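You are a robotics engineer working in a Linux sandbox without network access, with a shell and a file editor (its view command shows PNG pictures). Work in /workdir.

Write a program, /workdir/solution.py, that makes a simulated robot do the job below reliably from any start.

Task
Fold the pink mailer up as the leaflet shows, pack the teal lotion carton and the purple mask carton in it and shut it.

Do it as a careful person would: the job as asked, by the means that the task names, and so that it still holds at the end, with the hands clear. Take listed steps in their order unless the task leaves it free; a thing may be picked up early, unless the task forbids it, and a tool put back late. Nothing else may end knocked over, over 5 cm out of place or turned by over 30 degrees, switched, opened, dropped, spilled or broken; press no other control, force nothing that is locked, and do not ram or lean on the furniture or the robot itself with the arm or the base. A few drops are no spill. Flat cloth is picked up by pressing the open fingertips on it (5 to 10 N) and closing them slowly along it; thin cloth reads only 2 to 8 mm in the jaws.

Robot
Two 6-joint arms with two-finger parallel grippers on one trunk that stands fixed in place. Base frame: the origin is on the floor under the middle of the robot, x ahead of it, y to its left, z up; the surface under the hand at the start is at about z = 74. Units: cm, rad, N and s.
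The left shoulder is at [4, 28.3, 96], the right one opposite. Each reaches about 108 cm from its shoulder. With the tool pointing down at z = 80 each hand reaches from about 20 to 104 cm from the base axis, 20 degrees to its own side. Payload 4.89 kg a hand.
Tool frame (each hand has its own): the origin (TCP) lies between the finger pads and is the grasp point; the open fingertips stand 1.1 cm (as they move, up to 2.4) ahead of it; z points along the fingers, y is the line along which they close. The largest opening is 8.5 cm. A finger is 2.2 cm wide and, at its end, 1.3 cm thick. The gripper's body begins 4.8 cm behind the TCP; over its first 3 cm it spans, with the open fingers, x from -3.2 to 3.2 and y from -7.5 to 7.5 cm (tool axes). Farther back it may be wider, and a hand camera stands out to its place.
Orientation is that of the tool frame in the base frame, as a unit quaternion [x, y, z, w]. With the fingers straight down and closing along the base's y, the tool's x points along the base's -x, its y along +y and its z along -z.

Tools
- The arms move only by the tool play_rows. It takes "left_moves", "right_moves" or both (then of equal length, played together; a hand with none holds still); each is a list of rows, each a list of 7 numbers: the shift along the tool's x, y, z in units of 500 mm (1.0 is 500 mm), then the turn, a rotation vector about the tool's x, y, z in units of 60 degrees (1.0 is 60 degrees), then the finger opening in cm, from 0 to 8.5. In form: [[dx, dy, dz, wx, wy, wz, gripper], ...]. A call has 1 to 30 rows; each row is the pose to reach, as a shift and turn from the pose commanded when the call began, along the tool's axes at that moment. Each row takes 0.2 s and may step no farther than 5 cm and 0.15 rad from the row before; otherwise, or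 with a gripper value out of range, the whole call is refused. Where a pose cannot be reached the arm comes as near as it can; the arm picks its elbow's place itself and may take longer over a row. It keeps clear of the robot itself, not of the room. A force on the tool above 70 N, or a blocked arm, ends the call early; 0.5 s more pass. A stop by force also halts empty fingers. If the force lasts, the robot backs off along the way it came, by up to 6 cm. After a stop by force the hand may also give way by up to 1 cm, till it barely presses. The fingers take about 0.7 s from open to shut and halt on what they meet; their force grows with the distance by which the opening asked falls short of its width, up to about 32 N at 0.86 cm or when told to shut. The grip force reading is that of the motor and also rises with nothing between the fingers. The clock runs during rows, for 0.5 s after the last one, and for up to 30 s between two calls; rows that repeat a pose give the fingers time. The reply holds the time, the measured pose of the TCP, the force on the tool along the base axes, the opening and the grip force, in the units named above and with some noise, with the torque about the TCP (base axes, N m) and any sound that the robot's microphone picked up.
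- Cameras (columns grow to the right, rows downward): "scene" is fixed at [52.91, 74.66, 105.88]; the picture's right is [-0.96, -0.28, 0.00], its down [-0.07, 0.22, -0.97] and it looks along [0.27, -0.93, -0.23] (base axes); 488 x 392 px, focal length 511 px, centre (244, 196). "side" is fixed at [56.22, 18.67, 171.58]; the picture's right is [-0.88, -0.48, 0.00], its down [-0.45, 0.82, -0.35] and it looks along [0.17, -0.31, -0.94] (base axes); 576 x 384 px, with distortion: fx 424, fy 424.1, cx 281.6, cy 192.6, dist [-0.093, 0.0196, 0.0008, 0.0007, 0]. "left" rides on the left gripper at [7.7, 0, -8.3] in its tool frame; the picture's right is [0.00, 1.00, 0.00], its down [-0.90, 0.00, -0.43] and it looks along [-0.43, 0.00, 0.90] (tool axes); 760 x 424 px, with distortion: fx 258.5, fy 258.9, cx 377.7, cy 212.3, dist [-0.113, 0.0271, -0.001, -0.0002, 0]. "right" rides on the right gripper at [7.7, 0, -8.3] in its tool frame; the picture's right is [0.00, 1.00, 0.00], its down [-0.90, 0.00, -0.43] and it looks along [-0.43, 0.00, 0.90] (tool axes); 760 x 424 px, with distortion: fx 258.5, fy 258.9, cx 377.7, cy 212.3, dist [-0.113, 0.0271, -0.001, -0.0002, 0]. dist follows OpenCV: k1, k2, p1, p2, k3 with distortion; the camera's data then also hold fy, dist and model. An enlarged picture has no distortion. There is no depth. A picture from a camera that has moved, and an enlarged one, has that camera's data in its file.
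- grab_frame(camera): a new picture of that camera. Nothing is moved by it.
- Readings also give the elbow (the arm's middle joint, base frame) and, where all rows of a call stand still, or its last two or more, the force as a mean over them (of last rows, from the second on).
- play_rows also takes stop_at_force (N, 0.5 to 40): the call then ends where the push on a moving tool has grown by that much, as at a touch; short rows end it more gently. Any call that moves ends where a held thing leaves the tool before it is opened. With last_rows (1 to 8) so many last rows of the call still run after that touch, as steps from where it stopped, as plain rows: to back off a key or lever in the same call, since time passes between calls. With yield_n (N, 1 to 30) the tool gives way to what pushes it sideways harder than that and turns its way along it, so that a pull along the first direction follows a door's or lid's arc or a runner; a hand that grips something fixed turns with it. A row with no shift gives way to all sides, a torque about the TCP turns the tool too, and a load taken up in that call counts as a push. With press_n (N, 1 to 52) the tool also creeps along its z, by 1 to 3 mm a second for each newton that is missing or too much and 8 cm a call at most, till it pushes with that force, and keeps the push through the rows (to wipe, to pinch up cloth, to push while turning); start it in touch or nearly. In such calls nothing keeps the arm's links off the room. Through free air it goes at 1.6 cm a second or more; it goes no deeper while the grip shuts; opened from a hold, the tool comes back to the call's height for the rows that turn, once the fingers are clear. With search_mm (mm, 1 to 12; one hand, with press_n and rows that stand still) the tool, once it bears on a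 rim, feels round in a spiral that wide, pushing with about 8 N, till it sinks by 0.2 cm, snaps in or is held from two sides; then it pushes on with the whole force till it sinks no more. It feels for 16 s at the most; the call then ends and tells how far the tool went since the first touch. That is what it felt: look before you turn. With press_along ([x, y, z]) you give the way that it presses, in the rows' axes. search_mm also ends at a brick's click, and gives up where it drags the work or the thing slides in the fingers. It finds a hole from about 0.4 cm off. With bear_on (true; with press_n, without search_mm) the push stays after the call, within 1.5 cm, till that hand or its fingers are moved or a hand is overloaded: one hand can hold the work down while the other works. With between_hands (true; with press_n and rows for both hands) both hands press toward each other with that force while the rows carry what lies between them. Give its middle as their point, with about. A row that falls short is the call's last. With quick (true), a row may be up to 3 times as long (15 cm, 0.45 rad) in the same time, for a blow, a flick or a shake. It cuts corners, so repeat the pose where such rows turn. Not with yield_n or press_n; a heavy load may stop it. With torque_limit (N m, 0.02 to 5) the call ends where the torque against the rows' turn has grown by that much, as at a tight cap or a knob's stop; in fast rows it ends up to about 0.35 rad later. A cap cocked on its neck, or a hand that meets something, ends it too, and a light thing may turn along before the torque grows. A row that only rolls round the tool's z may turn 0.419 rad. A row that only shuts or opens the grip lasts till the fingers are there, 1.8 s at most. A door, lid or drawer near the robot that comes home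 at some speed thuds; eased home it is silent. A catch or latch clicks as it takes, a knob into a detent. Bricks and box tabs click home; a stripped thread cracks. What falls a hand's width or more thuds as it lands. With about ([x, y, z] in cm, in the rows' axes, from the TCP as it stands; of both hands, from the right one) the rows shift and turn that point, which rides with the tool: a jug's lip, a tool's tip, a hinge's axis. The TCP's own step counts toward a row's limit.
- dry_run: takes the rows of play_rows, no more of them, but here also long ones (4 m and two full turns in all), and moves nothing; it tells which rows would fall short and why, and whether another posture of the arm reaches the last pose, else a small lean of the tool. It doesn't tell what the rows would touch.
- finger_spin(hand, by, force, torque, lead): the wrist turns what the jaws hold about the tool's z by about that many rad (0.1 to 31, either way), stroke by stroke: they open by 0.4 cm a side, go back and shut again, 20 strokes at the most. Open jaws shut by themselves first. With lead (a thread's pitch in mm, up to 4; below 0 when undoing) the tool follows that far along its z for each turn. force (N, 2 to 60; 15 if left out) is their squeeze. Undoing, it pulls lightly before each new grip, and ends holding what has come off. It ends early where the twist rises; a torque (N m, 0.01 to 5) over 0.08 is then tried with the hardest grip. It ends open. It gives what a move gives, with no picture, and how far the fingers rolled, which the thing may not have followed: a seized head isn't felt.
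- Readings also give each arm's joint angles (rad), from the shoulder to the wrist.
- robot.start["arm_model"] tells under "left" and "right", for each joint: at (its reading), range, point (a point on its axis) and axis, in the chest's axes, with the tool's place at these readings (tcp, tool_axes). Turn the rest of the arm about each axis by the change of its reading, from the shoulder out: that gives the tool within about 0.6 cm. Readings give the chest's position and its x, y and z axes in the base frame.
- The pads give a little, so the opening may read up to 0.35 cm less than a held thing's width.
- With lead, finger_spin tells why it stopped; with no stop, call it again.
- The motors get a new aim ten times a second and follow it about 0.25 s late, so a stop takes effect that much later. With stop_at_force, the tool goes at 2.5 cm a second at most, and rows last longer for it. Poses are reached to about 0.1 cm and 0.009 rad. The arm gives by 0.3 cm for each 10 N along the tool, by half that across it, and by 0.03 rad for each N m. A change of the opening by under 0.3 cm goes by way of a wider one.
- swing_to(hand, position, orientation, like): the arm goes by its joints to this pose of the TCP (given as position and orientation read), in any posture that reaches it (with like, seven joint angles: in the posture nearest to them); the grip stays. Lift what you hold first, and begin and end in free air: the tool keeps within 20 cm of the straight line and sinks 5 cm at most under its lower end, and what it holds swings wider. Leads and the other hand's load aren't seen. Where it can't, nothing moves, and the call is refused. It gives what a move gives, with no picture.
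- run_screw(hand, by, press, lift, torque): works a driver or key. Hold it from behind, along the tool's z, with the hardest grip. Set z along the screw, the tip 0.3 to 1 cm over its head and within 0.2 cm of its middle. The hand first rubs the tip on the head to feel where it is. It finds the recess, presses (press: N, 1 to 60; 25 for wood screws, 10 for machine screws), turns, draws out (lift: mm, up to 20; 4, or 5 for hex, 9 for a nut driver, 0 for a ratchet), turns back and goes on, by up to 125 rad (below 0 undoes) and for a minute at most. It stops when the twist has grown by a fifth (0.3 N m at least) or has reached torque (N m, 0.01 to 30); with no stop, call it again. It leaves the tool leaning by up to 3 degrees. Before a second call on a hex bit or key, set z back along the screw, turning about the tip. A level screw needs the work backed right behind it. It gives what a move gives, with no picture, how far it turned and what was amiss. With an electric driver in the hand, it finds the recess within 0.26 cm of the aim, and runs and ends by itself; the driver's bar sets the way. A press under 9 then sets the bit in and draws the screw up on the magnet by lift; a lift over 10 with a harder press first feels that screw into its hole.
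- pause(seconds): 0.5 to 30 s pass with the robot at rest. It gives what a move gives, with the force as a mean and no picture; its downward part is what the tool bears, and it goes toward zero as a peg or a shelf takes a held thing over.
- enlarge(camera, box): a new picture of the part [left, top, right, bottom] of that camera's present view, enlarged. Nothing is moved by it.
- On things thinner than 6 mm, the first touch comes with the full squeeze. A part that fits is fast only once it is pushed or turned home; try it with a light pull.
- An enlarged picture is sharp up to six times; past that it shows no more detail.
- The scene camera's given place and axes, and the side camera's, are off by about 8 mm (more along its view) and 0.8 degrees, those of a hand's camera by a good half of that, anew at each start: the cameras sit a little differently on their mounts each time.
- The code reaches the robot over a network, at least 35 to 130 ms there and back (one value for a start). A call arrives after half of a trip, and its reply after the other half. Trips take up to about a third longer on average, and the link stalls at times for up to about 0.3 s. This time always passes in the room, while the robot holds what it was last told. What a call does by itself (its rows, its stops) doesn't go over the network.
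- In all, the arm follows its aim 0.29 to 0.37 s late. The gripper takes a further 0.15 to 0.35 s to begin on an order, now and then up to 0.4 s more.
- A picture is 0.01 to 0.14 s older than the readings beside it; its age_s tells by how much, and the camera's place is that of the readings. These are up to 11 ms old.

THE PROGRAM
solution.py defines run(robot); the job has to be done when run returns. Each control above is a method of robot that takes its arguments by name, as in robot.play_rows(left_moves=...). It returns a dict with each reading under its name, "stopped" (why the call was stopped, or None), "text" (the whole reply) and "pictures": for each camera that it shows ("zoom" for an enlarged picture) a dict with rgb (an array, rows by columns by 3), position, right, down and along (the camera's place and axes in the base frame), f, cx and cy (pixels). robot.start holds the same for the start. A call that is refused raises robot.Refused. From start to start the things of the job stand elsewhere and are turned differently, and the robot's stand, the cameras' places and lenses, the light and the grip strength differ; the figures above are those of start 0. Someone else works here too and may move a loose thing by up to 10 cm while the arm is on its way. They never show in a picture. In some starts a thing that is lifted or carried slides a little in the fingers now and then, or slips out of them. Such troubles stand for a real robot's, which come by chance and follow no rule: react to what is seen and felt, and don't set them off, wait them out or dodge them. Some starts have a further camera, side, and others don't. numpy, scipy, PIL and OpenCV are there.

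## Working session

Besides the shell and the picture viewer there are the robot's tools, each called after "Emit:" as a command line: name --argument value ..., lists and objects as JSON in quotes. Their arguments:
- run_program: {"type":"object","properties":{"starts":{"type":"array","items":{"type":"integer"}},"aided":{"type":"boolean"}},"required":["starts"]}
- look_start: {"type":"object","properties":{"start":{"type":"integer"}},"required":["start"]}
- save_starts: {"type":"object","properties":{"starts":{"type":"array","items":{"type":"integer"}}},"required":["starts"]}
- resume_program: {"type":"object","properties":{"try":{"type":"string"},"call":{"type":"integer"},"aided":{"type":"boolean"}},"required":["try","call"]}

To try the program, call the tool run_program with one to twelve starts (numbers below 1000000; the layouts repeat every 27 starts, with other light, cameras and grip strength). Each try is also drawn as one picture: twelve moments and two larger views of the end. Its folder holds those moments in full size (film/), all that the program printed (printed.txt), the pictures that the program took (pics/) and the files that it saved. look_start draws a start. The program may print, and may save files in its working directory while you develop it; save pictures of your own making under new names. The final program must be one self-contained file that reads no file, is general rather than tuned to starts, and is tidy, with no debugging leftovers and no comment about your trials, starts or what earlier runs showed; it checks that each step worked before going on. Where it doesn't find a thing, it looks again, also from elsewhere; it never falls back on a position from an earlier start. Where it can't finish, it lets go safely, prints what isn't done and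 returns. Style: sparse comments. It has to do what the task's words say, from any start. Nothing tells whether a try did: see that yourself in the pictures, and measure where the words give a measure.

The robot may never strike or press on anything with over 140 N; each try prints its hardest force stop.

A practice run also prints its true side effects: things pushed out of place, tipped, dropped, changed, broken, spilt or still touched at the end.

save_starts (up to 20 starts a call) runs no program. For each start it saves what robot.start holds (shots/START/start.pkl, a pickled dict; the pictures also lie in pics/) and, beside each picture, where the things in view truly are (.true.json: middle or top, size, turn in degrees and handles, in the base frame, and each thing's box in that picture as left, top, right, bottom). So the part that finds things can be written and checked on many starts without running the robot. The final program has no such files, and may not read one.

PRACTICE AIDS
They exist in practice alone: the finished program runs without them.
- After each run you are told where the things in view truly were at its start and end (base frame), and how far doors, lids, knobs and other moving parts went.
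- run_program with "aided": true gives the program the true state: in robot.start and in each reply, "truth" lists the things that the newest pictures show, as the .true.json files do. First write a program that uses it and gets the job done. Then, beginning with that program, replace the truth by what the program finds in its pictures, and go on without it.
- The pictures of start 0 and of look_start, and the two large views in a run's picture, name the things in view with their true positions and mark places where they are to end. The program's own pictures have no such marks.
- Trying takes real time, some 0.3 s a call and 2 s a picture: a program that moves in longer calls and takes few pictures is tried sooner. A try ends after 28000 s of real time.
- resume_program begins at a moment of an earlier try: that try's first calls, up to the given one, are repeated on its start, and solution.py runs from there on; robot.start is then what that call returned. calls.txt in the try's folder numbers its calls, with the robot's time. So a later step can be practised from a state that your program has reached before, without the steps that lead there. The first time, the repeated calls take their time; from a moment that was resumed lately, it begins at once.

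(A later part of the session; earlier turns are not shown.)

```bash
cd /workdir && sed -n 1,470p dev/job.py
```

```text
SURVEY = [((22, 62, 37), (-90, 10, 0)), ((22, 76, 34), (0, 0, 90)), ((22, 76, 34), (0, 0, -90))]
SECOND_SURVEY = [((36, 60, 40), (-90, 15, 0)), ((13, 64, 41), (-90, 15, 0)), ((34, 72, 37), (0, 0, 90))]
PRESS_POINTS = [(18.5, 0), (-18.5, 0), (12, 0), (-12, 0), (0, -8.5), (6, -8.5), (-6, -8.5), (0, 23.5),
                (5, 18.5), (-5, 18.5), (0, 13), (6, 8), (-6, 8), (6, 0), (-6, 0)]
MIDDLE = (0, 4.5, 0)
FREE = {'x': 9, 'y': 9, 'yaw': 20}
ROLLED = {'outer': 90, 'top': 84, 'inner': 96, 'front ear': 90, 'back ear': 90}
LIDS = [{'lid': a, 'flap': b} for a, b in ((90, 88), (0, 45), (30, 50), (58, 65), (0, 0), (25, 0), (55, 0))]


def flap_crease(lid):
    return vec(5.3 - 9.96 * sin(lid), 6.22 + 9.96 * cos(lid))


def within_reach(side, p):
    return np.hypot(p[0] - 4, p[1] + 28.3 * side) < 91


def on_side(side, angles):
    return {f'{HAND[side]} {part}': angle for part, angle in angles.items()}


def looseness(state):
    """How far each entry of the mailer's state may be from what is expected."""
    spread = dict(FREE)
    for wall in ('front', 'back'):
        if state.get(wall):
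            spread[wall] = 8
            spread.update({f'{h} {wall} ear': 12 for h in HANDS if not state.get(h + ' outer')})
    if state.get('back'):
        spread.update({part: 12 if abs(state.get(part, 0)) > 20 else 2 for part in ('lid', 'flap', 'left wing', 'right wing')})
    spread.update({h + ' outer': 4 for h in HANDS if state.get(h + ' outer')})
    return spread


def near(a, b, distance, angle):
    return np.linalg.norm((a.origin - b.origin)[:2]) < distance and abs(wrap(a.yaw - b.yaw)) < angle


class Job:
    def __init__(self, robot):
        self.robot, self.arms = robot, Arms(robot)
        self.cameras = {h: Camera() for h in HANDS}
        self.top, self.cartons = 74., {}
        self.spot = self.mailer = self.leaflet = self.taken = None

    # Looking

    def look(self, *hands):
        return [View(self.robot.grab_frame(camera=h)['pictures'][h], self.cameras[h]) for h in hands or HANDS]

    def tour(self, stops):
        views, floor = [], Place([0, 0, self.top])
        for point, lean in stops:
            self.arms.both(*([tip(floor.on(side).at(*point), floor.on(side).tool(*lean))] for side in HAND), step=4.5, settle=2)
            views += self.look()
        return views

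    def survey(self):
        """Find the blank, calibrate both hand cameras on its outline, then find the rest."""
        anywhere = {'x': 78, 'y': 0, 'z': self.top, 'yaw': 0}
        for stops in (SURVEY, SECOND_SURVEY, SURVEY):
            views = self.tour(stops)
            for camera in self.cameras.values():
                camera.mount = np.zeros(6)
            guess = search(MAILER, views, anywhere, np.arange(52, 102, 2.5), np.arange(-40, 41, 2.5), np.arange(0, 360, 10))
            self.mailer, quality = fit(MAILER, views, guess, FREE, calibrate=True)
            self.edge = table_edge(views, self.top)
            if quality > .65 and self.edge:
                break
        else:
            raise Trouble('the flat mailer or the table edge is not found')
        self.see_leaflet(views)
        self.home = self.leaflet
        known = Plan.cover(MAILER, self.mailer)
        for carton in (TEAL, PURPLE):
            self.cartons[carton] = anywhere
            self.find_carton(carton, views)
            known |= Plan.cover(carton, self.cartons[carton])
        self.clutter = Plan.clutter(views, self.top, known) & (Plan.x > self.edge + 1)
        blocked = Plan.y[self.clutter & (Plan.x < self.edge + 28) & (Plan.distance(known) > 4)]
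        right, left = blocked[blocked < -15].max(initial=-75), blocked[blocked > 15].min(initial=75)
        centre = np.clip(0, right + 41, left - 41) if left - right > 82 else (left + right) / 2
        self.spot = Place([self.edge + 7.6, centre, self.top], -90)
        self.reversed = Place([max(self.edge + 12.5, 72.5), centre, self.top], 90)

    def see_leaflet(self, views):
        guess = self.leaflet or {'x': self.edge + 43, 'y': 0, 'z': self.top, 'yaw': -90}
        xs, ys = (np.arange(-r, r + 1, 1.5) for r in ((12, 12) if self.leaflet else (19.5, 42)))
        guess = search(LEAFLET, views, guess, guess['x'] + xs, guess['y'] + ys, np.arange(-135, -44, 5))
        found, quality = fit(LEAFLET, views, guess, FREE)
        if quality > .5:
            self.leaflet = found
        return quality > .5

    def see_carton(self, carton, views, radius):
        state = self.cartons[carton]
        for wide in (False, True):
            if wide:
                xs, ys = (np.arange(max(state[k] - radius, a), min(state[k] + radius, b), 1.5) for k, a, b in (('x', 50, 112), ('y', -62, 62)))
                state = search(carton, views, state, xs, ys, np.arange(0, 180, 15))
            found, quality = fit(carton, views, state, FREE, reaches=(9, 6, 4, 3, 3))
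            if quality > .45 and agreement(carton, views, found) > 9:
                self.cartons[carton] = found
                return True
        return False

    def find_carton(self, carton, views):
        if not (self.see_carton(carton, views, 70) or any(self.see_carton(carton, self.tour(s), 70) for s in (SECOND_SURVEY, SURVEY))):
            raise Trouble(f'the {carton.name} is not found')

    def see_mailer(self, views, options=({},), radius=14):
        """Fit each set of crease angles and keep the one that the pictures bear out, the first if in doubt."""
        for wide in (False, True):
            fits = []
            for option in options:
                guess = {**self.mailer, **option}
                if wide:
                    steps = np.arange(-radius, radius + 1, 2.)
                    guess = search(MAILER, views, guess, guess['x'] + steps, guess['y'] + steps, guess['yaw'] + np.arange(-48, 49, 6))
                state, quality = fit(MAILER, views, guess, looseness(guess))
                fits.append((agreement(MAILER, views, state) + 4 * (not fits), quality, state))
            _, quality, state = max(fits, key=lambda f: f[0])
            if quality > .55:
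                self.mailer = state
                return True
        return False

    def locate(self, *options):
        """Stand by and find the mailer; from elsewhere if that fails."""
        self.stand_by()
        self.views = self.look()
        if not self.see_mailer(self.views, options or ({},)):
            self.views = self.tour(SECOND_SURVEY)
            self.stand_by()
            if not self.see_mailer(self.views, options or ({},), 24):
                raise Trouble('the mailer is not found in the shape expected')
        return place_of(self.mailer)

    def confirm(self, *hands):
        """The mailer's place once it is held; it must not have been moved since the last look."""
        before = place_of(self.mailer)
        if not self.see_mailer(self.look(*hands)):
            return before
        if not near(before, place_of(self.mailer), 1.6, 6):
            raise Trouble('the mailer has moved')
        return place_of(self.mailer)

    def glance(self, side, *options):
        """Look with one hand while the other holds on."""
        self.stand_by(side)
        if not self.see_mailer(self.look(HAND[side]), options):
            raise Trouble('the mailer is not seen')

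    # Common moves

    def stand_by(self, *sides):
        frames = [self.spot.on(side) for side in sides or HAND]
        self.arms.rest({HAND[f.side]: [tip(f.at(25, -8, 22), f.tool(-20, 25))] for f in frames})

    def retreat(self):
        """Put back what was taken, let go and back both hands out along their fingers, then up."""
        arms = self.arms
        if self.taken and arms.opening(self.taken[0]) > 2.5:
            hand, pose = self.taken
            rise = max(self.top + 11 - arms.aim[hand][0][2], 0)
            arms.move({hand: [shifted(arms.aim[hand], rise * UP), shifted(pose, 10 * UP), shifted(pose, 1.5 * UP)]}, step=2)
            arms.touch(hand, pose)
        self.taken = None
        for hand in sorted(HANDS, key=lambda h: -arms.aim[h][0][2]):
            p, R = arms.pose(hand)
            arms.aim[hand] = p, R, arms.aim[hand][2]
            if .1 < arms.opening(hand) < 6:
                arms.move({hand: [(p, R, max(arms.opening(hand) + 1, 2.5))]}, settle=2)
            out = backed(arms.aim[hand], 7)
            arms.move({hand: [out, shifted(out, UP * np.clip(self.top + 26 - out[0][2], 0, 16))]}, step=2)

    def persist(self, what, step, done, tries=3):
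        for _ in range(tries):
            try:
                step()
            except Trouble as trouble:
                print(f'{what}: {trouble}')
                self.retreat()
            if done():
                return
        raise Trouble(f'could not {what}')

    # Cartons

    def grasps(self, carton, state, leans):
        for lean in leans:
            for yaw in sorted((wrap(state['yaw']), wrap(state['yaw'] + 180)), key=abs):
                for side in sorted(HAND, key=lambda s: s * state['y']):
                    if abs(yaw) < 125:
                        yield HAND[side], yaw, lean

    def grasp_pose(self, carton, state, yaw, lean):
        frame = place_of({**state, 'yaw': yaw - 90})
        return tip(frame.at(0, -max(lean - 15, 0) / 8, .35 + 1.1 * sin(lean)), frame.tool(-90, lean), carton.width)

    def choose_grasp(self, carton, state, leans):
        for hand, yaw, lean in self.grasps(carton, state, leans):
            pose = self.grasp_pose(carton, state, yaw, lean)
            if self.arms.reaches(hand, shifted(pose, 9 * UP), pose):
                return hand, yaw, lean

    def pick(self, carton, leans):
        """Take the carton across its width; gives the hand and the tool's lean."""
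        arms, wide = self.arms, min(carton.width + 3, OPEN)
        state = self.cartons[carton]
        grasp = self.choose_grasp(carton, state, leans)
        if not grasp:
            raise Trouble(f'the {carton.name} is out of reach')
        hand, yaw, lean = grasp
        pose = (*self.grasp_pose(carton, state, yaw, lean)[:2], wide)
        arms.go(hand, shifted(pose, UP * 20 - 5 * vec(1, 0, 0)), shifted(pose, 9 * UP), settle=2)
        self.see_carton(carton, self.look(hand), 14)
        now = self.cartons[carton]
        yaw += (now['yaw'] - yaw + 90) % 180 - 90
        if np.hypot(now['x'] - state['x'], now['y'] - state['y']) > 2 or abs(yaw - grasp[1]) > 15:
            raise Trouble(f'the {carton.name} has moved')
        pose = (*self.grasp_pose(carton, now, yaw, lean)[:2], wide)
        arms.go(hand, shifted(pose, 3 * UP), step=2.5)
        arms.ease(hand, pose)
        if abs(arms.grip(hand, carton.width - 1) - carton.width) > .55:
            arms.grip(hand, wide)
            raise Trouble(f'the {carton.name} is not in the fingers')
        self.taken = hand, arms.aim[hand]
        arms.shift(hand, 3.5 * UP, step=1.5, carrying=True)
        return hand, lean

    def work_zone(self):
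        """Table cells over which the blank and the fingers will pass."""
        x, y = Plan.x - self.edge, Plan.y - self.spot.origin[1]
        zone = (np.abs(y) < 36) & (x < 12) | (np.hypot(x - 9.5, y) < 24.5)
        blank = place_of(self.mailer)
        for _ in range(8):
            way = self.plan_stroke(blank, self.reversed)[0]
            for blank in way:
                zone |= Plan.cover(MAILER, state_of(blank))
            if near(blank, self.reversed, 1, 2):
                break
        return zone

    def park(self, carton, zone):
        arms, state = self.arms, self.cartons[carton]
        room = np.minimum(Plan.distance(zone) - 1.5, Plan.distance(self.clutter) - 5.5)
        if self.leaflet:
            x, y = Plan.local(place_of(self.leaflet))
            room = np.minimum(room, np.maximum(np.abs(x) - LEAFLET.width / 2, -y) - 10)
        for other in set(self.cartons) - {carton}:
            room = np.minimum(room, Plan.distance(Plan.cover(other, self.cartons[other])) - 4)
        spots = [{**state, 'x': self.edge + x, 'y': y, 'yaw': 0} for x in range(12, 27, 2) for y in range(-58, 59, 2)]
        spots.sort(key=lambda s: np.hypot(s['x'] - state['x'], s['y'] - state['y']) - 30 * min(room[Plan.cover(carton, s)].min(), 0))
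        hand, lean = self.pick(carton, (carton.lean, 20, 30))
        spot = next((s for s in spots[:12] if arms.reaches(hand, self.grasp_pose(carton, s, 0, min(lean, carton.lean)))), spots[0])
        pose = (*self.grasp_pose(carton, spot, 0, lean)[:2], arms.aim[hand][2])
        arms.go(hand, shifted(pose, 3.5 * UP), shifted(pose, 1.5 * UP), step=2.5, carrying=True)
        arms.touch(hand, pose)
        self.cartons[carton], self.taken = spot, None
        arms.grip(hand, carton.width + 2)
        arms.shift(hand, 14 * UP)

    def clear_way(self, swept=None):
        """Move aside each carton in the swept cells; without them, each that is in the way or too far off for packing."""
        for carton in self.cartons:
            def clear():
                state = self.cartons[carton]
                if swept is not None:
                    return not swept[Plan.cover(carton, state)].any()
                return (Plan.distance(self.work_zone())[Plan.cover(carton, state)].min() > .5
                        and self.choose_grasp(carton, state, [carton.lean]))

            def move():
                self.park(carton, self.work_zone() | (False if swept is None else swept))

            def moved():
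                self.locate()
                self.see_leaflet(self.views)
                self.find_carton(carton, self.views)
                return clear()

            if not clear():
                self.persist(f'move the {carton.name} aside', move, moved, 4)

    def put_in(self, carton):
        """The teal carton goes on the floor against the back wall, the purple one across it."""
        arms = self.arms
        hand, _ = self.pick(carton, [carton.lean])
        side, grip = -1 if hand == 'left' else 1, arms.aim[hand][2]
        y, z, lean, roll = (.4, .78, 10, 0) if carton is TEAL else (-.5, 4.1, 20, 90)

        def at(frame, x, y, z):
            return (*tip(frame.at(x, y, z), frame.tool(-90, lean, roll), carton.width)[:2], grip)

        frame = place_of(self.mailer).on(side)
        arms.go(hand, at(frame, 23, -1, 4.5), at(frame, 17, -1, 8.3), step=2.5, settle=2, carrying=True)
        self.see_mailer(self.look(HAND[-side]))
        frame = place_of(self.mailer).on(side)
        arms.go(hand, at(frame, 17, -1, 8.3), at(frame, 0, -1, 8.3), at(frame, 0, y, 7.8), step=2, carrying=True)
        arms.touch(hand, at(frame, 0, y, z), step=.6)
        if arms.pose(hand)[0][2] > at(frame, 0, y, z + .9)[0][2]:
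            raise Trouble(f'the {carton.name} does not go in')
        self.taken = None
        arms.grip(hand, carton.width + 1)
        arms.go(hand, backed(arms.aim[hand], 2), backed(arms.aim[hand], 12), step=2)

    def is_inside(self, carton, box):
        frame = box.on(-1 if box.origin[1] > 0 else 1)
        hand = HAND[frame.side]
        self.arms.go(hand, tip(frame.at(2, 1, 26), frame.tool(-90, 10)), settle=2)
        view, = self.look(hand)
        self.stand_by(frame.side)
        x, y = np.meshgrid(np.arange(-7.75, 8, .5), np.arange(-4.75, 5, .5))
        opening = box.origin + np.dstack([x, y, 0 * x + 6.2]) @ box.axes.T
        return sample(view.colours[carton.colour][0], view.project(opening)).sum() / 4 > 6

    def pack(self, carton):
        def packed():
            if self.is_inside(carton, self.locate()):
                return True
            self.find_carton(carton, self.views)

        self.see_carton(carton, self.views, 14)
        self.persist(f'pack the {carton.name}', lambda: self.put_in(carton), packed, 4)
        del self.cartons[carton]

    # Freeing the blank from the leaflet's stand

    def catch(self, beyond=-.5):
        """Where along the stand the blank reaches under it, and how deep."""
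        if self.leaflet:
            x, y, _ = place_of(self.leaflet).local(MAILER.rim(self.mailer)).T
            under = (np.abs(x) < LEAFLET.width / 2) & (y > beyond)
            if under.any():
                return np.average(x[under], weights=y[under] + .6), y[under].max()

    def level_tool(self, side):
        return self.spot.on(side).tool(-22, 84, -22)

    def pinch_points(self, side):
        """Points that level jaws can take from this side, in line with the catch; nearest first."""
        firm = Plan.grid[Plan.distance(~Plan.cover(MAILER, self.mailer)) > 2]
        points = np.c_[firm, np.full(len(firm), self.top + CARD / 2)]
        x, y, _ = place_of(self.leaflet).local(points).T
        points = points[np.abs(x - self.catch()[0]) < -.6 * y]
        across, _, along = np.moveaxis((MAILER.rim(self.mailer) - points[:, None]) @ self.level_tool(side), -1, 0)
        points = points[~((across > -3.5) & (along < -3.4 - .75 * np.minimum(np.abs(across), 3.5))).any(1)]
        return points[np.argsort(points[:, 0])]

    def draw_range(self, points):
        """Least and most draw with which each point overhangs the table and is not too near the trunk."""
        return points[:, 0] - self.edge + 2.3, points[:, 0] - np.sqrt(np.maximum(50 ** 2 - points[:, 1] ** 2, 0))

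    def draw_needed(self, side):
        least, most = self.draw_range(self.pinch_points(side))
        if not len(least):
            return np.inf
        to_reach = self.leaflet['x'] + self.catch()[1] - 94
        if ((least < 0) & (most > 0)).any() and (to_reach < 2.5 or most.max() < 2.5):
            return 0.
        return min(max(least.min() + 2.5, to_reach), most.max() - .3)

    def draw_out(self, side):
        """Slide the blank, and the stand with it, until it overhangs the table."""
        x, y = Plan.local(place_of(self.leaflet))
        both = Plan.cover(MAILER, self.mailer) | (np.abs(x) < LEAFLET.width / 2) & (y > 0) & (y < LEAFLET.depth)
        self.clear_way(cv2.dilate(both.astype(np.uint8), np.ones((1, 1 + 2 * int(abs(self.draw_needed(side))))), anchor=(0, 0)) > 0)
        blank = place_of(self.mailer)
        if self.catch() and np.isfinite(self.draw_needed(side)):
            self.slide(Place(blank.origin - vec(self.draw_needed(side), 0, 0), blank.yaw), exact=False)
            self.leaflet = {**self.leaflet, 'x': self.leaflet['x'] + self.mailer['x'] - blank.origin[0]}

    def on_board(self, leaflet, along, R, grip=SHUT):
        """Pose with the fingertips against the foot of the leaflet's board."""
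        board, slope = place_of(leaflet), LEAFLET.slope
        point = board.at(along, 2 * cos(slope), .4 + 2 * sin(slope))
        return against(point, board.dir(0, -sin(slope), cos(slope)), R, grip)

    def push_off(self, hand, pusher, way, distance):
        """Keep up a steady pull between the hands; the card creeps out, at times very slowly."""
        arms = self.arms
        wanted, start = min(.85 * arms.last[hand + '_grasp_force'], 30), arms.pose(pusher)[0]
        farthest, since, slack = 0., arms.last['time'], 0
        while arms.opening(hand) > .1 and farthest < distance and slack < 3 and arms.last['time'] < since + 120:
            pull = max(arms.force(hand) @ way, np.linalg.norm(arms.force(pusher)) - 20)
            slack = slack + 1 if pull < 3 and farthest > 3.5 else 0
            if abs(wanted - pull) < 1.5:
                arms.wait(12)
            elif arms.move({pusher: [shifted(arms.aim[pusher], way * np.clip(.03 * (wanted - pull), -.5, .8))]}, settle=2):
                break
            gone = (arms.pose(pusher)[0] - start) @ way
            if gone > farthest + .2:
                farthest, since = gone, arms.last['time']

    def pull_free(self):
        """One hand pinches the blank where it overhangs, the other pushes the stand off it."""
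        arms, catch_y = self.arms, place_of(self.leaflet).at(self.catch()[0], 0, 0)[1]
        side = min(HAND, key=lambda s: self.draw_needed(s) - np.clip(.5 * s * catch_y, -4, 4))
        hand, pusher, R = HAND[side], HAND[-side], self.level_tool(side)
        if self.draw_needed(side):
            self.draw_out(side)
        if not self.catch() or not len(self.pinch_points(side)):
            return
        point = self.pinch_points(side)[0]
        waiting = backed(tip(vec(self.edge - 3, point[1], self.top + 7), R, 5), 9)
        watching = tip(place_of(self.leaflet).at(0, -18, 24) * [1, 0, 1] + [0, catch_y + 8 * side, 0], self.spot.on(-side).tool(-50, 25), OPEN)
        arms.run({hand: [shifted(waiting, 5 * UP), waiting], pusher: [watching]}, step=4.5, settle=2)
        views = self.look(pusher)
        if not (self.see_mailer(views) and self.see_leaflet(views) and self.catch()):
            return
        points, (along, depth) = self.pinch_points(side), self.catch()
        for point in points[self.draw_range(points)[0] < 0][::-2][:8]:
            pinch = (*tip(point + R[:, 2], R)[:2], 5)
            if arms.reaches(hand, backed(pinch, 4), pinch):
                break
        else:
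            return
        board = place_of(self.leaflet)
        push = self.on_board(self.leaflet, np.clip(along, -15, 15), board.tool(-90, 35), OPEN)
        way = unit((board.at(along, 0, 0) - point) * [1, 1, 0])
        arms.run({hand: [shifted(backed(pinch, 6), 2 * UP), backed(pinch, 3.5)],
                  pusher: [shifted(push, 6 * UP - 5 * way), shifted(push, -2.5 * way)]})
        arms.ease(hand, pinch, short=1.5)
        self.pinch(hand)
        self.push_off(hand, pusher, way, 2.5 + depth + 4)
        arms.go(pusher, *[shifted(arms.aim[pusher], v) for v in (-2 * way, -4 * way, 12 * UP - 8 * way)], step=2)
        self.let_go(hand, 5, 6)
        arms.shift(hand, 14 * UP)

    def put_leaflet_back(self):
        arms, home = self.arms, {**self.home, 'x': self.home['x'] - 1}
        now, goal = ({HAND[side]: self.on_board(state, 12 * side, self.spot.on(side).tool(-60, 42)) for side in HAND} for state in (self.leaflet, home))
        arms.run({h: [shifted(pose, vec(-5, 0, 10)), shifted(pose, vec(-2, 0, 0))] for h, pose in now.items()})
        arms.move({h: [now[h], pose] for h, pose in goal.items()}, step=.7, stop_at_force=15)
        arms.run({h: [backed(arms.aim[h], 12)] for h in HANDS})

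    def free_blank(self):
        def look():
            self.locate()
            return self.see_leaflet(self.views) or self.see_leaflet(self.tour(SURVEY[:1]))

        if not self.catch():
            return
        try:
            self.persist('free the blank from the leaflet', self.pull_free, lambda: look() and not self.catch(), 8)
        finally:
            for _ in range(3):
                if self.leaflet['x'] > self.home['x'] + 1 or near(place_of(self.leaflet), place_of(self.home), 2.8, 10):
                    break
                self.put_leaflet_back()
                look()

    # Moving the mailer

    def plan_stroke(self, blank, goal):
        """Largest part of the way to the goal that two fingertips pressed on the blank can slide it."""
        start, end, turn = blank.at(*MIDDLE), goal.at(*MIDDLE), wrap(goal.yaw - blank.yaw)
        if np.linalg.norm(end - start) > 5 and abs(turn) > 15:
            turn = 0.
        best = None
        for part in np.linspace(1, .1, 10):
            if abs(turn * part) > 62:
                continue
            way = []
            for t in np.linspace(0, part, 9):
                yaw = blank.yaw + turn * t
```

```bash
cd /workdir && sed -n 470,885p dev/job.py; cat dev/dbg.py
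```

```text
                yaw = blank.yaw + turn * t
                way.append(Place(start + (end - start) * t - rz(yaw) @ MIDDLE, yaw))
            tracks = [np.array([w.at(x, y, CARD) for w in way]) for x, y in PRESS_POINTS]
            tracks = [t for t in tracks if t[:, 0].min() > self.edge + 2.5 and t[:, 0].max() < self.edge + 30]
            for a in [t for t in tracks if all(within_reach(-1, p) for p in t)]:
                for b in [t for t in tracks if all(within_reach(1, p) for p in t)]:
                    span = np.linalg.norm(a[0] - b[0])
                    score = part * min(span, 34) ** 1.5 + .01 * span
                    if (a - b)[:, 1].min() > 15 and (best is None or score > best[0]):
                        best = score, way, (a, b), turn * part
        if best is None:
            raise Trouble('the blank is out of reach')
        return best[1:]

    def slide(self, goal, exact=True):
        arms, blank = self.arms, place_of(self.mailer)
        way, tracks, turn = self.plan_stroke(blank, goal)
        ways = []
        for side, track in zip(HAND, tracks):
            rolls = np.linspace(-turn / 2, turn / 2, len(track)) * side
            ways.append([against(p, UP, self.spot.on(side).tool(-45, 24, r)) for p, r in zip(track, rolls)])
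        arms.both(*([shifted(w[0], 11 * UP)] for w in ways), settle=2)
        if exact:
            self.confirm()
        arms.both(*([shifted(w[0], 2.5 * UP)] for w in ways), step=2.5)
        if arms.move({h: [shifted(w[0], .6 * UP)] for h, w in zip(HANDS, ways)}, step=1, stop_at_force=5):
            raise Trouble('something lies on the blank')
        arms.both(*([shifted(w[0], -.75 * UP)] for w in ways), step=.4, settle=1)
        arms.both(*([shifted(p, -.75 * UP) for p in w[1:]] for w in ways), step=.8, settle=1)
        self.mailer.update(state_of(way[-1]))
        arms.both(*([shifted(w[-1], rise * UP) for rise in (0, .8, 2, 10)] for w in ways))

    def bring_to_edge(self):
        def in_place():
            blank = self.locate()
            off = blank.origin - self.reversed.origin
            self.see_leaflet(self.views)
            for carton in self.cartons:
                self.see_carton(carton, self.views, 12)
            return abs(wrap(blank.yaw - self.reversed.yaw)) < 6 and abs(off[0]) < 1.5 and abs(off[1]) < 2.5

        def stroke():
            if self.catch(.6):
                self.free_blank()
            self.clear_way()
            self.slide(self.reversed)

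        self.free_blank()
        if not in_place():
            self.persist('slide the blank to the edge', stroke, in_place, 8)

    def carry(self):
        """Carry the mailer by its upright tuck flap to where its front wall overhangs the table."""
        arms, box, goal = self.arms, place_of(self.mailer), self.spot
        side = -1 if box.origin[1] > 0 else 1
        hand, turn = HAND[side], wrap(goal.yaw - box.yaw)
        if abs(turn) > 150 and turn * side > 0:
            turn -= 360 * side
        rolls = [wrap(box.yaw + k) for k in (0, 180)]
        R = rz(min(rolls, key=lambda r: max(abs(r), abs(r + turn)) - .3 * side * r)) @ DOWN
        flap = MAILER.point(self.mailer, 'flap', 0, 26.5)
        arms.go(hand, shifted(arms.aim[hand], 6 * UP), tip(flap + 6 * UP, R, OPEN), tip(flap + 1 * UP, R, OPEN))
        arms.ease(hand, tip(flap - 3.2 * UP, R, OPEN))
        self.pinch(hand)
        held = box.local(arms.aim[hand][0]) * [1, 0, 1] + [0, 5.45, 0]
        way = [(Place(goal.origin, box.yaw + turn * t).at(*held) + 1.2 * UP, rz(turn * t) @ R, SHUT) for t in np.linspace(0, 1, 2 + int(abs(turn) / 16))]
        arms.go(hand, shifted(arms.aim[hand], 1.2 * UP), *way, shifted(way[-1], -1.2 * UP), step=1.6, turn=.1, settle=1, carrying=True)
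        self.mailer.update(state_of(goal))
        arms.grip(hand, OPEN)
        arms.shift(hand, 7 * UP)

    def put_in_place(self, depth=3.5, angle=9):
        def in_place():
            off = place_of(self.mailer).origin - self.spot.origin
            return abs(off[0]) < depth and abs(off[1]) < 3.5 and abs(wrap(self.mailer['yaw'] - self.spot.yaw)) < angle

        if not in_place() and max(abs(self.mailer.get(part, 0)) for part in ('lid', 'flap')) < 15:
            self.persist('carry the mailer into place', self.carry, lambda: self.locate() and in_place(), 4)
        return place_of(self.mailer)

    # Holding

    def pinch(self, hand):
        if not .1 < self.arms.grip(hand, SHUT) < .7:
            raise Trouble('the card is not between the fingers')

    def hold_front(self, side, slack=3., height=2.8, opening=4.5):
        """The hand opposite the working side pinches the front wall and presses the box down."""
        box = self.put_in_place()
        arms, frame, hand = self.arms, box.on(side), HAND[-side]
        pose = (*tip(frame.at(-2.7, -5.15, height), frame.tool(180, 30, -90), 4.5)[:2], opening)
        pose = swung(pose, box.at(0, -5.15, .12), box.dir(1, 0, 0), slack)
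        lean = frame.dir(0, -6.1 * cos(min(self.mailer['front'] + slack, 90)), 0)
        arms.go(hand, shifted(backed(pose, 10), frame.dir(0, -1, 0)), shifted(backed(pose, 5), lean), step=2.5)
        arms.ease(hand, shifted(backed(pose, 2), lean), pose)
        self.pinch(hand)
        arms.bear(hand, 14)
        return self.confirm(HAND[side]).on(side)

    def hold_top(self, side):
        """Two fingertips press on a side wall's outer edge, clear of the lid."""
        arms, frame, hand = self.arms, self.put_in_place().on(side), HAND[side]
        pose = tip(frame.at(9.45, -1.2, 6.2), frame.tool(0, 18, 90), 5)
        arms.go(hand, shifted(pose, frame.dir(4, 0, 8)), shifted(pose, .8 * UP), step=2.5, settle=1)
        arms.bear(hand, 20)
        return self.confirm(HAND[-side]).on(-side)

    def lift_off(self, hand):
        pose = self.arms.aim[hand]
        self.arms.go(hand, shifted(pose, .8 * UP), shifted(pose, 2 * UP), shifted(backed(pose, 6), 8 * UP))

    def let_go(self, hand, opening=4.5, back=9):
        self.arms.grip(hand, opening)
        self.arms.go(hand, backed(self.arms.aim[hand], back), step=2.5)

    # Folding

    def fold_wall(self, wall):
        """Lift the near wall where it overhangs the table and crease it well past upright."""
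        arms, side = self.arms, -1 if self.mailer['y'] > 0 else 1
        pusher, holder = HAND[side], HAND[-side]
        length, x, low, overlap, turn = (21.45, -4.5, 56, 2.4, 180) if wall == 'back' else (6.05, -6.3, 35, 1.8, 0)
        frame = Place(place_of(self.mailer).origin, self.mailer['yaw'] - turn, side)
        hold = against(frame.at(-13.4, 2.3, CARD), UP, frame.tool(180, 56, 90))
        arms.go(holder, shifted(hold, 10 * UP), shifted(hold, 1 * UP), settle=1)
        arms.bear(holder, 22)
        frame = Place(self.confirm(pusher).origin, self.mailer['yaw'] - turn, side)

        def push(angle, radius):
            normal = frame.dir(0, -sin(angle), -cos(angle))
            point = frame.at(x, -5.15 - radius * cos(angle), .12 + radius * sin(angle)) + normal * .12
            return against(point, normal, frame.tool(-90, np.interp(angle, [35, 80, 95, 150], [35, low, low, 35])))

        far = length - overlap + .9
        under = shifted(push(0, far), -(1.45 * overlap + 1.2) * UP)
        before = shifted(under, frame.dir(0, -3.5, 0))
        arms.go(pusher, shifted(before, 14 * UP), before, settle=1)
        arms.ease(pusher, under, short=1.2)
        arms.go(pusher, *[push(a, far) for a in (0, 15, 30, 45, 60, 75, 85)], *[push(a, 4.4) for a in range(90, 140, 8)], step=1.4)
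        arms.go(pusher, push(165, 4.4), step=.4)
        arms.wait(10)
        arms.go(pusher, *[push(a, 4.4) for a in np.linspace(165, 70, 6)], backed(push(70, 4.4), 6), step=1.2)
        self.lift_off(holder)

    def raise_wall(self, wall):
        def fold():
            if wall == 'front':
                self.put_in_place(.7, 4)
            elif not self.mailer.get(wall):
                self.bring_to_edge()
            self.fold_wall(wall)

        def upright():
            ears = {f'{h} {wall} ear': -12 for h in HANDS}
            self.locate(*[{wall: a, **ears} for a in (88, 70, 45)], {wall: 0, **dict.fromkeys(ears, 0)})
            return self.mailer[wall] > 80

        self.persist(f'fold the {wall} wall up', fold, upright)

    def fold_ears(self, frame):
        arms, hand = self.arms, HAND[frame.side]

        def push(end, angle):
            toward, lean, roll, radius, z = (-20, 12, 0, 3.2, 2.4) if end < 0 else (
                np.interp(angle, [45, 75, 110, 145], v) for v in
                ([0, -25, -55, -75], [48, 37, 26, 24], [90, 62, 25, 0], [3.9, 3.7, 3.2, 3.2], [1.9, 2.2, 2.4, 2.4]))
            normal = frame.dir(sin(angle), end * cos(angle), 0)
            point = frame.at(8.49 + radius * cos(angle), end * (5.3 - radius * sin(angle)), z) + normal * .12
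            return against(point, normal, frame.tool(toward, lean, roll))

        start = shifted(push(1, -30), frame.dir(0, 2, 0))
        outside = shifted(start, frame.dir(6, 0, 1))
        arms.go(hand, shifted(outside, frame.dir(4, -6, 6)), outside, start, step=2.5)
        arms.go(hand, *[push(1, a) for a in np.linspace(-30, 158, 13)], step=.8)
        arms.wait(5)
        arms.go(hand, *[push(1, a) for a in (140, 120, 100, 80)], step=.45)
        arms.shift(hand, frame.dir(2.3, 0, 0))
        start = shifted(push(-1, -30), frame.dir(0, -2, 0))
        arms.go(hand, shifted(arms.aim[hand], frame.dir(0, -2, 7)), shifted(start, 7 * UP), start, step=2.5)
        arms.go(hand, *[push(-1, a) for a in np.linspace(-30, 158, 13)], step=.8)
        arms.wait(5)
        arms.go(hand, *[push(-1, a) for a in (140, 120, 100, 80)], step=.45)
        arms.go(hand, shifted(arms.aim[hand], frame.dir(1.5, 0, 0)), shifted(arms.aim[hand], frame.dir(3.5, 0, 7)), step=2)

    def turn_ears_in(self, side):
        def fold():
            self.fold_ears(self.hold_front(side))
            self.let_go(HAND[-side])

        def folded():
            self.locate(*[on_side(side, {'front ear': a, 'back ear': b}) for a in (85, 20) for b in (85, 20)])
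            return min(self.mailer[f'{HAND[side]} {wall} ear'] for wall in ('front', 'back')) > 60

        self.persist(f'fold the {HAND[side]} ears in', fold, folded)

    def right_back_wall(self, frame):
        """Push the lid from behind until the back wall stands upright."""
        arms, hand = self.arms, HAND[frame.side]

        def push(angle):
            normal = frame.dir(0, sin(angle), -cos(angle))
            return against(frame.at(10.8, 5.15 + 11 * cos(angle), 11 * sin(angle)) + normal * .12, normal, frame.tool(0, 50, 90))

        outside = frame.dir(5, 0, 2)
        arms.go(hand, shifted(push(58), outside), push(58), *[push(a) for a in (70, 80, 90, 96)], step=2.5, settle=1)
        arms.go(hand, push(80), shifted(push(80), outside), step=2.5)

    def nudge_ears(self, frame):
        """An ear that has sprung out would jam the rising wall."""
        arms, hand = self.arms, HAND[frame.side]
        for y, z in ((-1.8, 7), (1.8, 0)):
            outside, inside = (against(frame.at(x, y, 2), frame.dir(1, 0, 0), frame.tool(-50, 28)) for x in (11, 7.9))
            arms.go(hand, shifted(outside, frame.dir(z / 3, 0, z)), outside, step=2.5)
            arms.go(hand, inside, step=.8, settle=2)
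            arms.go(hand, shifted(inside, frame.dir(1.6, 0, 0)), step=.3)
        arms.go(hand, outside, shifted(outside, frame.dir(4, -2, 4)))

    def roll_side(self, frame):
        """Raise the side wall, roll its inner wall over and press the tab into its slot."""
        arms, hand, holder = self.arms, HAND[frame.side], HAND[-frame.side]

        def lead(x, z, lean, grip):
            """Pose with the tip of the finger nearer the box at (x, z)."""
            R = rotv(np.cross(UP, frame.dir(1, 0, 0)) * np.radians(lean)) @ frame.tool(-90, 10)
            return tip(frame.at(x, -.6, z) + frame.dir(cos(lean), 0, -sin(lean)) * (grip / 2 + .375), R, grip)

        def raising(angle):
            lean, grip = np.interp(angle, [20, 90], [45, 28]), np.interp(angle, [45, 90], [0, 5.5])
            return lead(8.82 + 10.2 * cos(angle) + .5 * sin(angle), 10.2 * sin(angle) - .3 * cos(angle) - .3, lean, grip)

        def tucking(angle):
            lean, first = np.interp(angle, [0, 90, 135, 170], [28, 22, 12, 0]), min(angle, 90)
            gap = .12 + .375 * abs(cos(angle + lean))
            x = 8.82 - .68 * sin(first) - 4.1 * sin(angle) + gap * cos(angle)
            z = 6.22 + .68 * cos(first) + 4.1 * cos(angle) + gap * sin(angle)
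            return lead(x, z + np.interp(angle, [150, 180], [-.3, .5]), lean, 5.5 if angle < 70 else min(5.5, (9.05 - x) / cos(lean) - .375))

        level = (*arms.pose(holder), SHUT)
        pivot = frame.at(-8.9 if self.mailer.get(holder + ' outer') else -21.5, 0, 0)
        tilt = np.degrees(5.6 / np.linalg.norm(frame.at(21.6, 0, 0) - pivot))
        half, full = (swung(level, pivot, np.cross(frame.dir(1, 0, 0), UP), a) for a in (tilt / 2, tilt))
        under = lead(19.4, 2.1, 45, SHUT)
        outside = shifted(under, frame.dir(5.5, 0, 0))
        arms.go(hand, shifted(outside, 8 * UP), outside)
        arms.go(holder, half, full, step=.6, settle=1)
        arms.go(hand, under, step=1.5)
        arms.go(holder, half, level, step=.6)
        arms.bear(holder, 16)
        arms.go(hand, *[raising(a) for a in range(20, 91, 10)], step=1.2)
        for part in ((15, 30, 45), (60, 75, 90), (105, 120, 135)):
            arms.go(hand, *[tucking(a) for a in part], step=.5, settle=2)
        for rise in (0, .7, 1.4):
            for part in ((145, 155), (165, 172), (180,)):
                arms.go(hand, *[shifted(tucking(a), rise * UP) for a in part], step=.5, settle=2)
            if arms.grip(hand, .4) < 1.4:
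                break
            arms.go(hand, *[shifted(tucking(a), (rise + .7) * UP) for a in (165, 150, 135)], step=.5, settle=2)
        else:
            raise Trouble('the inner wall has not rolled in')
        arms.shift(hand, -1.5 * UP, step=.3, settle=2)
        arms.grip(hand, 3)
        arms.shift(hand, 6.5 * UP, step=2)

    def press_home(self, frame):
        arms, hand = self.arms, HAND[frame.side]
        pose = tip(frame.at(8.45, -.6, 6.4), frame.tool(-90, 10))
        arms.go(hand, shifted(pose, 2 * UP), settle=3)
        arms.go(hand, shifted(pose, -.85 * UP), step=.4, settle=3)
        arms.go(hand, shifted(pose, 1 * UP), shifted(pose, 7 * UP), step=1.5)

    def lock_side(self, side):
        def roll():
            frame = self.hold_front(side)
            if not self.mailer.get(HAND[-side] + ' outer'):
                self.right_back_wall(frame)
            self.nudge_ears(frame)
            self.roll_side(frame)
            self.let_go(HAND[-side])
            self.press_home(frame)

        def locked():
            others = [(0, 0, 0), (40, 0, 0), (50, 40, 40), (75, 50, 50)]
            self.locate(on_side(side, ROLLED), *[on_side(side, dict(zip(ROLLED, angles))) for angles in others])
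            return self.mailer[HAND[side] + ' inner'] == ROLLED['inner'] and self.mailer[HAND[side] + ' outer'] > 85

        self.persist(f'lock the {HAND[side]} side wall', roll, locked)

    def fold_wing(self, frame):
        arms, hand = self.arms, HAND[frame.side]

        def push(angle, radius=4.3):
            normal = frame.dir(sin(angle), cos(angle), 0)
            point = frame.at(7.7 + radius * cos(angle), np.interp(angle, [100, 170], [4.8, 5.6]) - radius * sin(angle), 11.6) + normal * .12
            toward, lean, roll = (np.interp(angle, [0, 20, 60, 100, 150], v) for v in
                                  ([0, 0, -25, -60, -85], [50, 46, 34, 26, 28], [90, 90, 60, 25, 0]))
            return against(point, normal, frame.tool(toward, lean, roll))

        start = shifted(push(0), frame.dir(0, 2.6, 0))
        outside = shifted(start, frame.dir(5, 0, 2))
        arms.go(hand, shifted(outside, frame.dir(3, -4, 4)), outside, start, step=2.5)
        for part in np.linspace(0, 180, 18).reshape(6, 3):
            arms.go(hand, *[push(a) for a in part], step=.8)
        arms.wait(4)
        out = shifted(push(85), frame.dir(2, 0, 0))
        arms.go(hand, *[push(a) for a in (160, 140, 120, 100, 85)], out, shifted(out, frame.dir(4, -3, 5)), step=1.2)

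    def turn_wing_in(self, side):
        name = HAND[side] + ' wing'

        def fold():
            self.fold_wing(self.hold_front(side, -1.5, 3.9, 2.8))
            self.let_go(HAND[-side], 2.5)

        self.persist(f'fold the {name} in', fold, lambda: self.locate(*[{name: a} for a in (96, 60, 25, 0)]) and self.mailer[name] > 84)

    def lid_angle(self):
        return self.mailer['back'] + self.mailer.get('lid', 0) - 90

    def fold_flap(self, frame):
        arms, hand = self.arms, HAND[frame.side]

        def hold(lid, lean, grip=SHUT):
            y, z = flap_crease(lid) + 2.2 * vec(-sin(lean), cos(lean))
            return (*tip(frame.at(1.5, y, z), frame.tool(-90, lean, 90), 7)[:2], grip)

        lid = max(self.lid_angle(), 0)
        lean = np.clip(lid + self.mailer.get('flap', 0), 0, 75)
        pinch = hold(lid, lean, 7)
        arms.go(hand, shifted(backed(pinch, 8), frame.dir(8, -4, 0)), backed(pinch, 6), step=2.5)
        arms.ease(hand, pinch)
        self.pinch(hand)
        way = [hold(lid + (-13 - lid) * t, lean + (81 - lean) * t) for t in np.linspace(0, 1, 13)]
        arms.go(hand, *way, step=1.5, turn=.1)
        arms.wait(8)
        arms.go(hand, hold(-8, 45), turn=.1)
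        self.let_go(hand, 5)

    def shut_lid(self, frame):
        arms, hand = self.arms, HAND[frame.side]

        def jaws(lid, flap=None, lean=0.):
            """One fingertip on the lid behind the flap's crease, the other on the flap or wide open."""
            crease, below, grip = flap_crease(lid), np.interp(lid, [0, 40], [1.3, 2.4]), OPEN
            back = crease + below * vec(sin(lid), -cos(lid)) + .12 * vec(cos(lid), sin(lid))
            if flap is not None:
                a = lid + flap
                span = back - crease - vec(.12 * cos(a) - 3.4 * sin(a), .12 * sin(a) + 3.4 * cos(a))
                lean, grip = np.degrees(np.arctan2(span[1], span[0])), np.linalg.norm(span)
            y, z = back - grip / 2 * vec(cos(lean), sin(lean))
            return tip(frame.at(0, y, z - np.interp(lid, [20, 50], [0, .45])), frame.tool(-90, lean, 90), grip)

        first = min(self.lid_angle() - 8, 45)
        above = shifted(jaws(first, lean=12), 7.5 * UP)
        arms.go(hand, shifted(above, frame.dir(8, -7, 2)), shifted(above, frame.dir(0, -4, 1)), above, step=2.5)
        arms.ease(hand, jaws(first))
        arms.go(hand, *[jaws(first + (50 - first) * t, lean=-14 * t ** .5) for t in np.linspace(0, 1, 7)], step=.8)
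        for part in ((40, 52, 64, 75), (90, 100, 110)):
            arms.go(hand, *[jaws(50, a) for a in part], step=.5, turn=.07, settle=1)
        arms.go(hand, jaws(55, 110), jaws(60, 110), jaws(65, 108), step=.5, turn=.07, settle=1)
        arms.go(hand, jaws(66, lean=20), *[jaws(a, lean=10) for a in (72, 80, 86, 91)], step=.5, turn=.07)
        arms.wait(10)
        arms.go(hand, shifted(arms.aim[hand], 2 * UP), step=1)
        arms.shift(hand, 12 * UP)

    def right_front_wall(self, frame):
        """The tuck flap spreads the front wall on its way in; push it back against the flap."""
        arms, hand = self.arms, HAND[frame.side]
        outside, home = (against(frame.at(0, y, 4.2), frame.dir(0, -1, 0), frame.tool(-90, 30)) for y in (-8.5, -5.1))
        arms.go(hand, shifted(outside, 7 * UP), outside, step=2.5)
        arms.touch(hand, home, newtons=12, step=.5)
        arms.wait(2)
        arms.go(hand, outside, shifted(outside, 9 * UP), step=1.5)

    def close(self):
        def shut():
            side = -1 if self.mailer['y'] > 0 else 1
            frame = self.hold_top(-side)
            if self.mailer.get('flap', 0) < 30:
                self.fold_flap(frame)
                self.glance(side, *LIDS[1:])
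            if self.mailer['flap'] < 30:
                raise Trouble('the tuck flap is not folded')
            self.shut_lid(frame)
            self.glance(side, *LIDS)
            if self.mailer['lid'] > 75:
                self.right_front_wall(frame)
            self.lift_off(HAND[-side])

        self.persist('shut the lid', shut, lambda: self.locate(*LIDS) and self.mailer['lid'] > 75)

    def steps(self):
        yield 'find the things', self.survey
        for wall in ('back', 'front'):
            yield f'fold the {wall} wall up', lambda: self.raise_wall(wall)
        for side in (1, -1):
            yield f'fold the {HAND[side]} ears in', lambda: self.turn_ears_in(side)
        for side in (-1, 1):
            yield f'lock the {HAND[side]} side wall', lambda: self.lock_side(side)
        for carton in (TEAL, PURPLE):
            yield f'pack the {carton.name}', lambda: self.pack(carton)
        for side in (1, -1):
            yield f'fold the {HAND[side]} wing in', lambda: self.turn_wing_in(side)
        yield 'shut the lid', self.close


def run(robot):
    job = Job(robot)
    steps = job.steps()
    for what, step in steps:
        try:
            step()
        except (Trouble, robot.Refused) as trouble:
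            print(f'Stopped: {trouble}. Not done: ' + ', '.join([what] + [later for later, _ in steps]) + '.')
            job.retreat()
            return
    print('The mailer is folded, packed and shut.')


# ---- debug layer
import sys as _sys, pickle as _pickle, time as _time
np.set_printoptions(precision=2, suppress=True, linewidth=170)
_LOG=open('log.txt','w',buffering=1); _T={}; _CALLS=[0]
_SH={'front wall':'F','back wall':'B','lid':'L','tuck flap':'T','right front ear':'rfe','left front ear':'lfe','right back ear':'rbe','left back ear':'lbe','right outer wall':'ro','left outer wall':'lo','right wall top':'rt','left wall top':'lt','right inner wall':'ri','left inner wall':'li','left lid wing':'lw','right lid wing':'rw'}
_ME={'front':'F','back':'B','lid':'L','flap':'T','right front ear':'rfe','left front ear':'lfe','right back ear':'rbe','left back ear':'lbe','right outer':'ro','left outer':'lo','right top':'rt','left top':'lt','right inner':'ri','left inner':'li','left wing':'lw','right wing':'rw'}
def _log(*a): print(*a,file=_LOG)
def _truth(r):
    t=r.get('truth') or []
    if isinstance(t,dict): t=t.get('things',t)
    return {x['name'].replace('pink mailer ',''):x for x in t}
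def _tstr(T):
    m=T.get('pink mailer')
    return (f"{m['centre']} {m['yaw']:.0f} t{m['tilt']:.0f} " if m else '')+' '.join(f"{s}={T[k]['now']:.0f}" for k,s in _SH.items() if k in T and abs(T[k]['now'])>.9)
def _cstr(T): return ' '.join(f"{k[:4]}{v['centre']}{v['yaw']:.0f}t{v['tilt']:.0f}" for k,v in T.items() if 'carton' in k)
def _where():
    f=_sys._getframe(2)
    while f and not isinstance(f.f_locals.get('self'),Job): f=f.f_back
    return f'{f.f_code.co_name}:{f.f_lineno}' if f else '?'
class _Spy:
    def __init__(s,r): s._r=r; s.start=r.start; s.Refused=r.Refused
    def __getattr__(s,n):
        def call(**k):
            if _CALLS[0]>MAXCALLS: raise SystemExit('call limit')
            _CALLS[0]+=1; r=getattr(s._r,n)(**k); T=_truth(r)
            if n=='grab_frame': _T.update(T)
            elif n=='dry_run': _log(f'#{_CALLS[0]} dry',_where(),*k,r['text'][:110].replace('\n',' '))
            elif n!='enlarge':
                w=_where(); f=' '.join(f"{h[0]}F{np.round(r.get(h+'_mean force',r[h+'_ft_force']),0)}g{r[h+'_opening']:.2f}" for h in HANDS)
                z=' '.join(f"{h[0]}{np.round(r[h+'_position'],1)}" for h in HANDS if h+'_moves' in k)
                _log(f"#{_CALLS[0]} t{r['time']:.0f} {w} {z} {f} | {_tstr(T)}",_cstr(T) if w[:3] in('pic','par','put') else '',r.get('heard') or '',('STOP '+r['stopped'][:90]) if r['stopped'] else '',*[x[:60] for x in r if 'reach' in x])
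            return r
        return call
_fit=fit; _Q=[]
def fit(shape,views,guess,spread,*a,**k):
    st,q=_fit(shape,views,guess,spread,*a,**k); _Q.append(round(float(q),2)); return st,q
def _mstr(m): return f"[{m['x']:.2f} {m['y']:.2f}] {wrap(m['yaw']):.1f} "+' '.join(f"{s}={m[k]:.0f}" for k,s in _ME.items() if abs(m.get(k,0))>.9)
def _wrap(name,after):
    old=getattr(Job,name)
    def new(self,*a,**k):
        _Q.clear(); t=_time.time(); r=old(self,*a,**k); after(self,r,a,_time.time()-t); return r
    setattr(Job,name,new)
def _m(self,r,a,dt):
    _log(f'  SEE {r} n{len(a[0])} q{_Q} {dt:.1f}s',_mstr(self.mailer),'\n   TRUE',_tstr(_T))
def _c(self,r,a,dt):
    c=self.cartons[a[0]]; t=_T.get(a[0].name,{})
    _log(f"  SEE {a[0].colour} {r} q{_Q} [{c['x']:.2f} {c['y']:.2f}] {c['yaw']:.1f} TRUE",t.get('centre'),t.get('yaw'))
_wrap('see_leaflet',lambda s,r,a,dt:_log('  LEAF',r,_Q,s.leaflet and _mstr(s.leaflet),s.catch() and np.round(s.catch(),1))); _wrap('see_mailer',_m); _wrap('see_carton',_c)
_wrap('survey',lambda s,r,a,dt:_log('  SURVEY',_Q,_mstr(s.mailer),'edge',round(s.edge,2),'centre',s.spot.origin[1],*[c.mount for c in s.cameras.values()]))
_print=print; _NP=[0]
def print(*a,**k):
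    _print(*a,**k)
    if 'file' not in k: _print('PRINT',*a,file=_LOG)
def _save(job,k):
    d={n:v for n,v in job.__dict__.items() if n in('top','mailer','edge','clutter','leaflet','home')}
    d['cams']={h:(c.mount,c.white) for h,c in job.cameras.items()}; d['cartons']={c.colour:v for c,v in job.cartons.items()}
    d['spot']=job.spot and (job.spot.origin,job.reversed.origin); _pickle.dump(d,open(f'job{k}.pkl','wb'))
_run=run
def run(robot):
    steps=Job.steps
    def some(job):
        if RESUME:
            d=_pickle.loads(RESUME); cams=d.pop('cams'); job.__dict__.update(d)
            for h,(m,w) in cams.items(): job.cameras[h].mount,job.cameras[h].white=m,w
            job.cartons={c:d['cartons'][c.colour] for c in (TEAL,PURPLE) if c.colour in d['cartons']}
            job.spot,job.reversed=Place(d['spot'][0],-90),Place(d['spot'][1],90); job.locate()
        for k,(what,step) in enumerate(steps(job)):
            if FIRST<=k<=LAST:
                _save(job,k); _log(f'=== step {k} {what} after call {_CALLS[0]}'); yield what,step
        _save(job,LAST+1)
    Job.steps=some
    _run(_Spy(robot))
```

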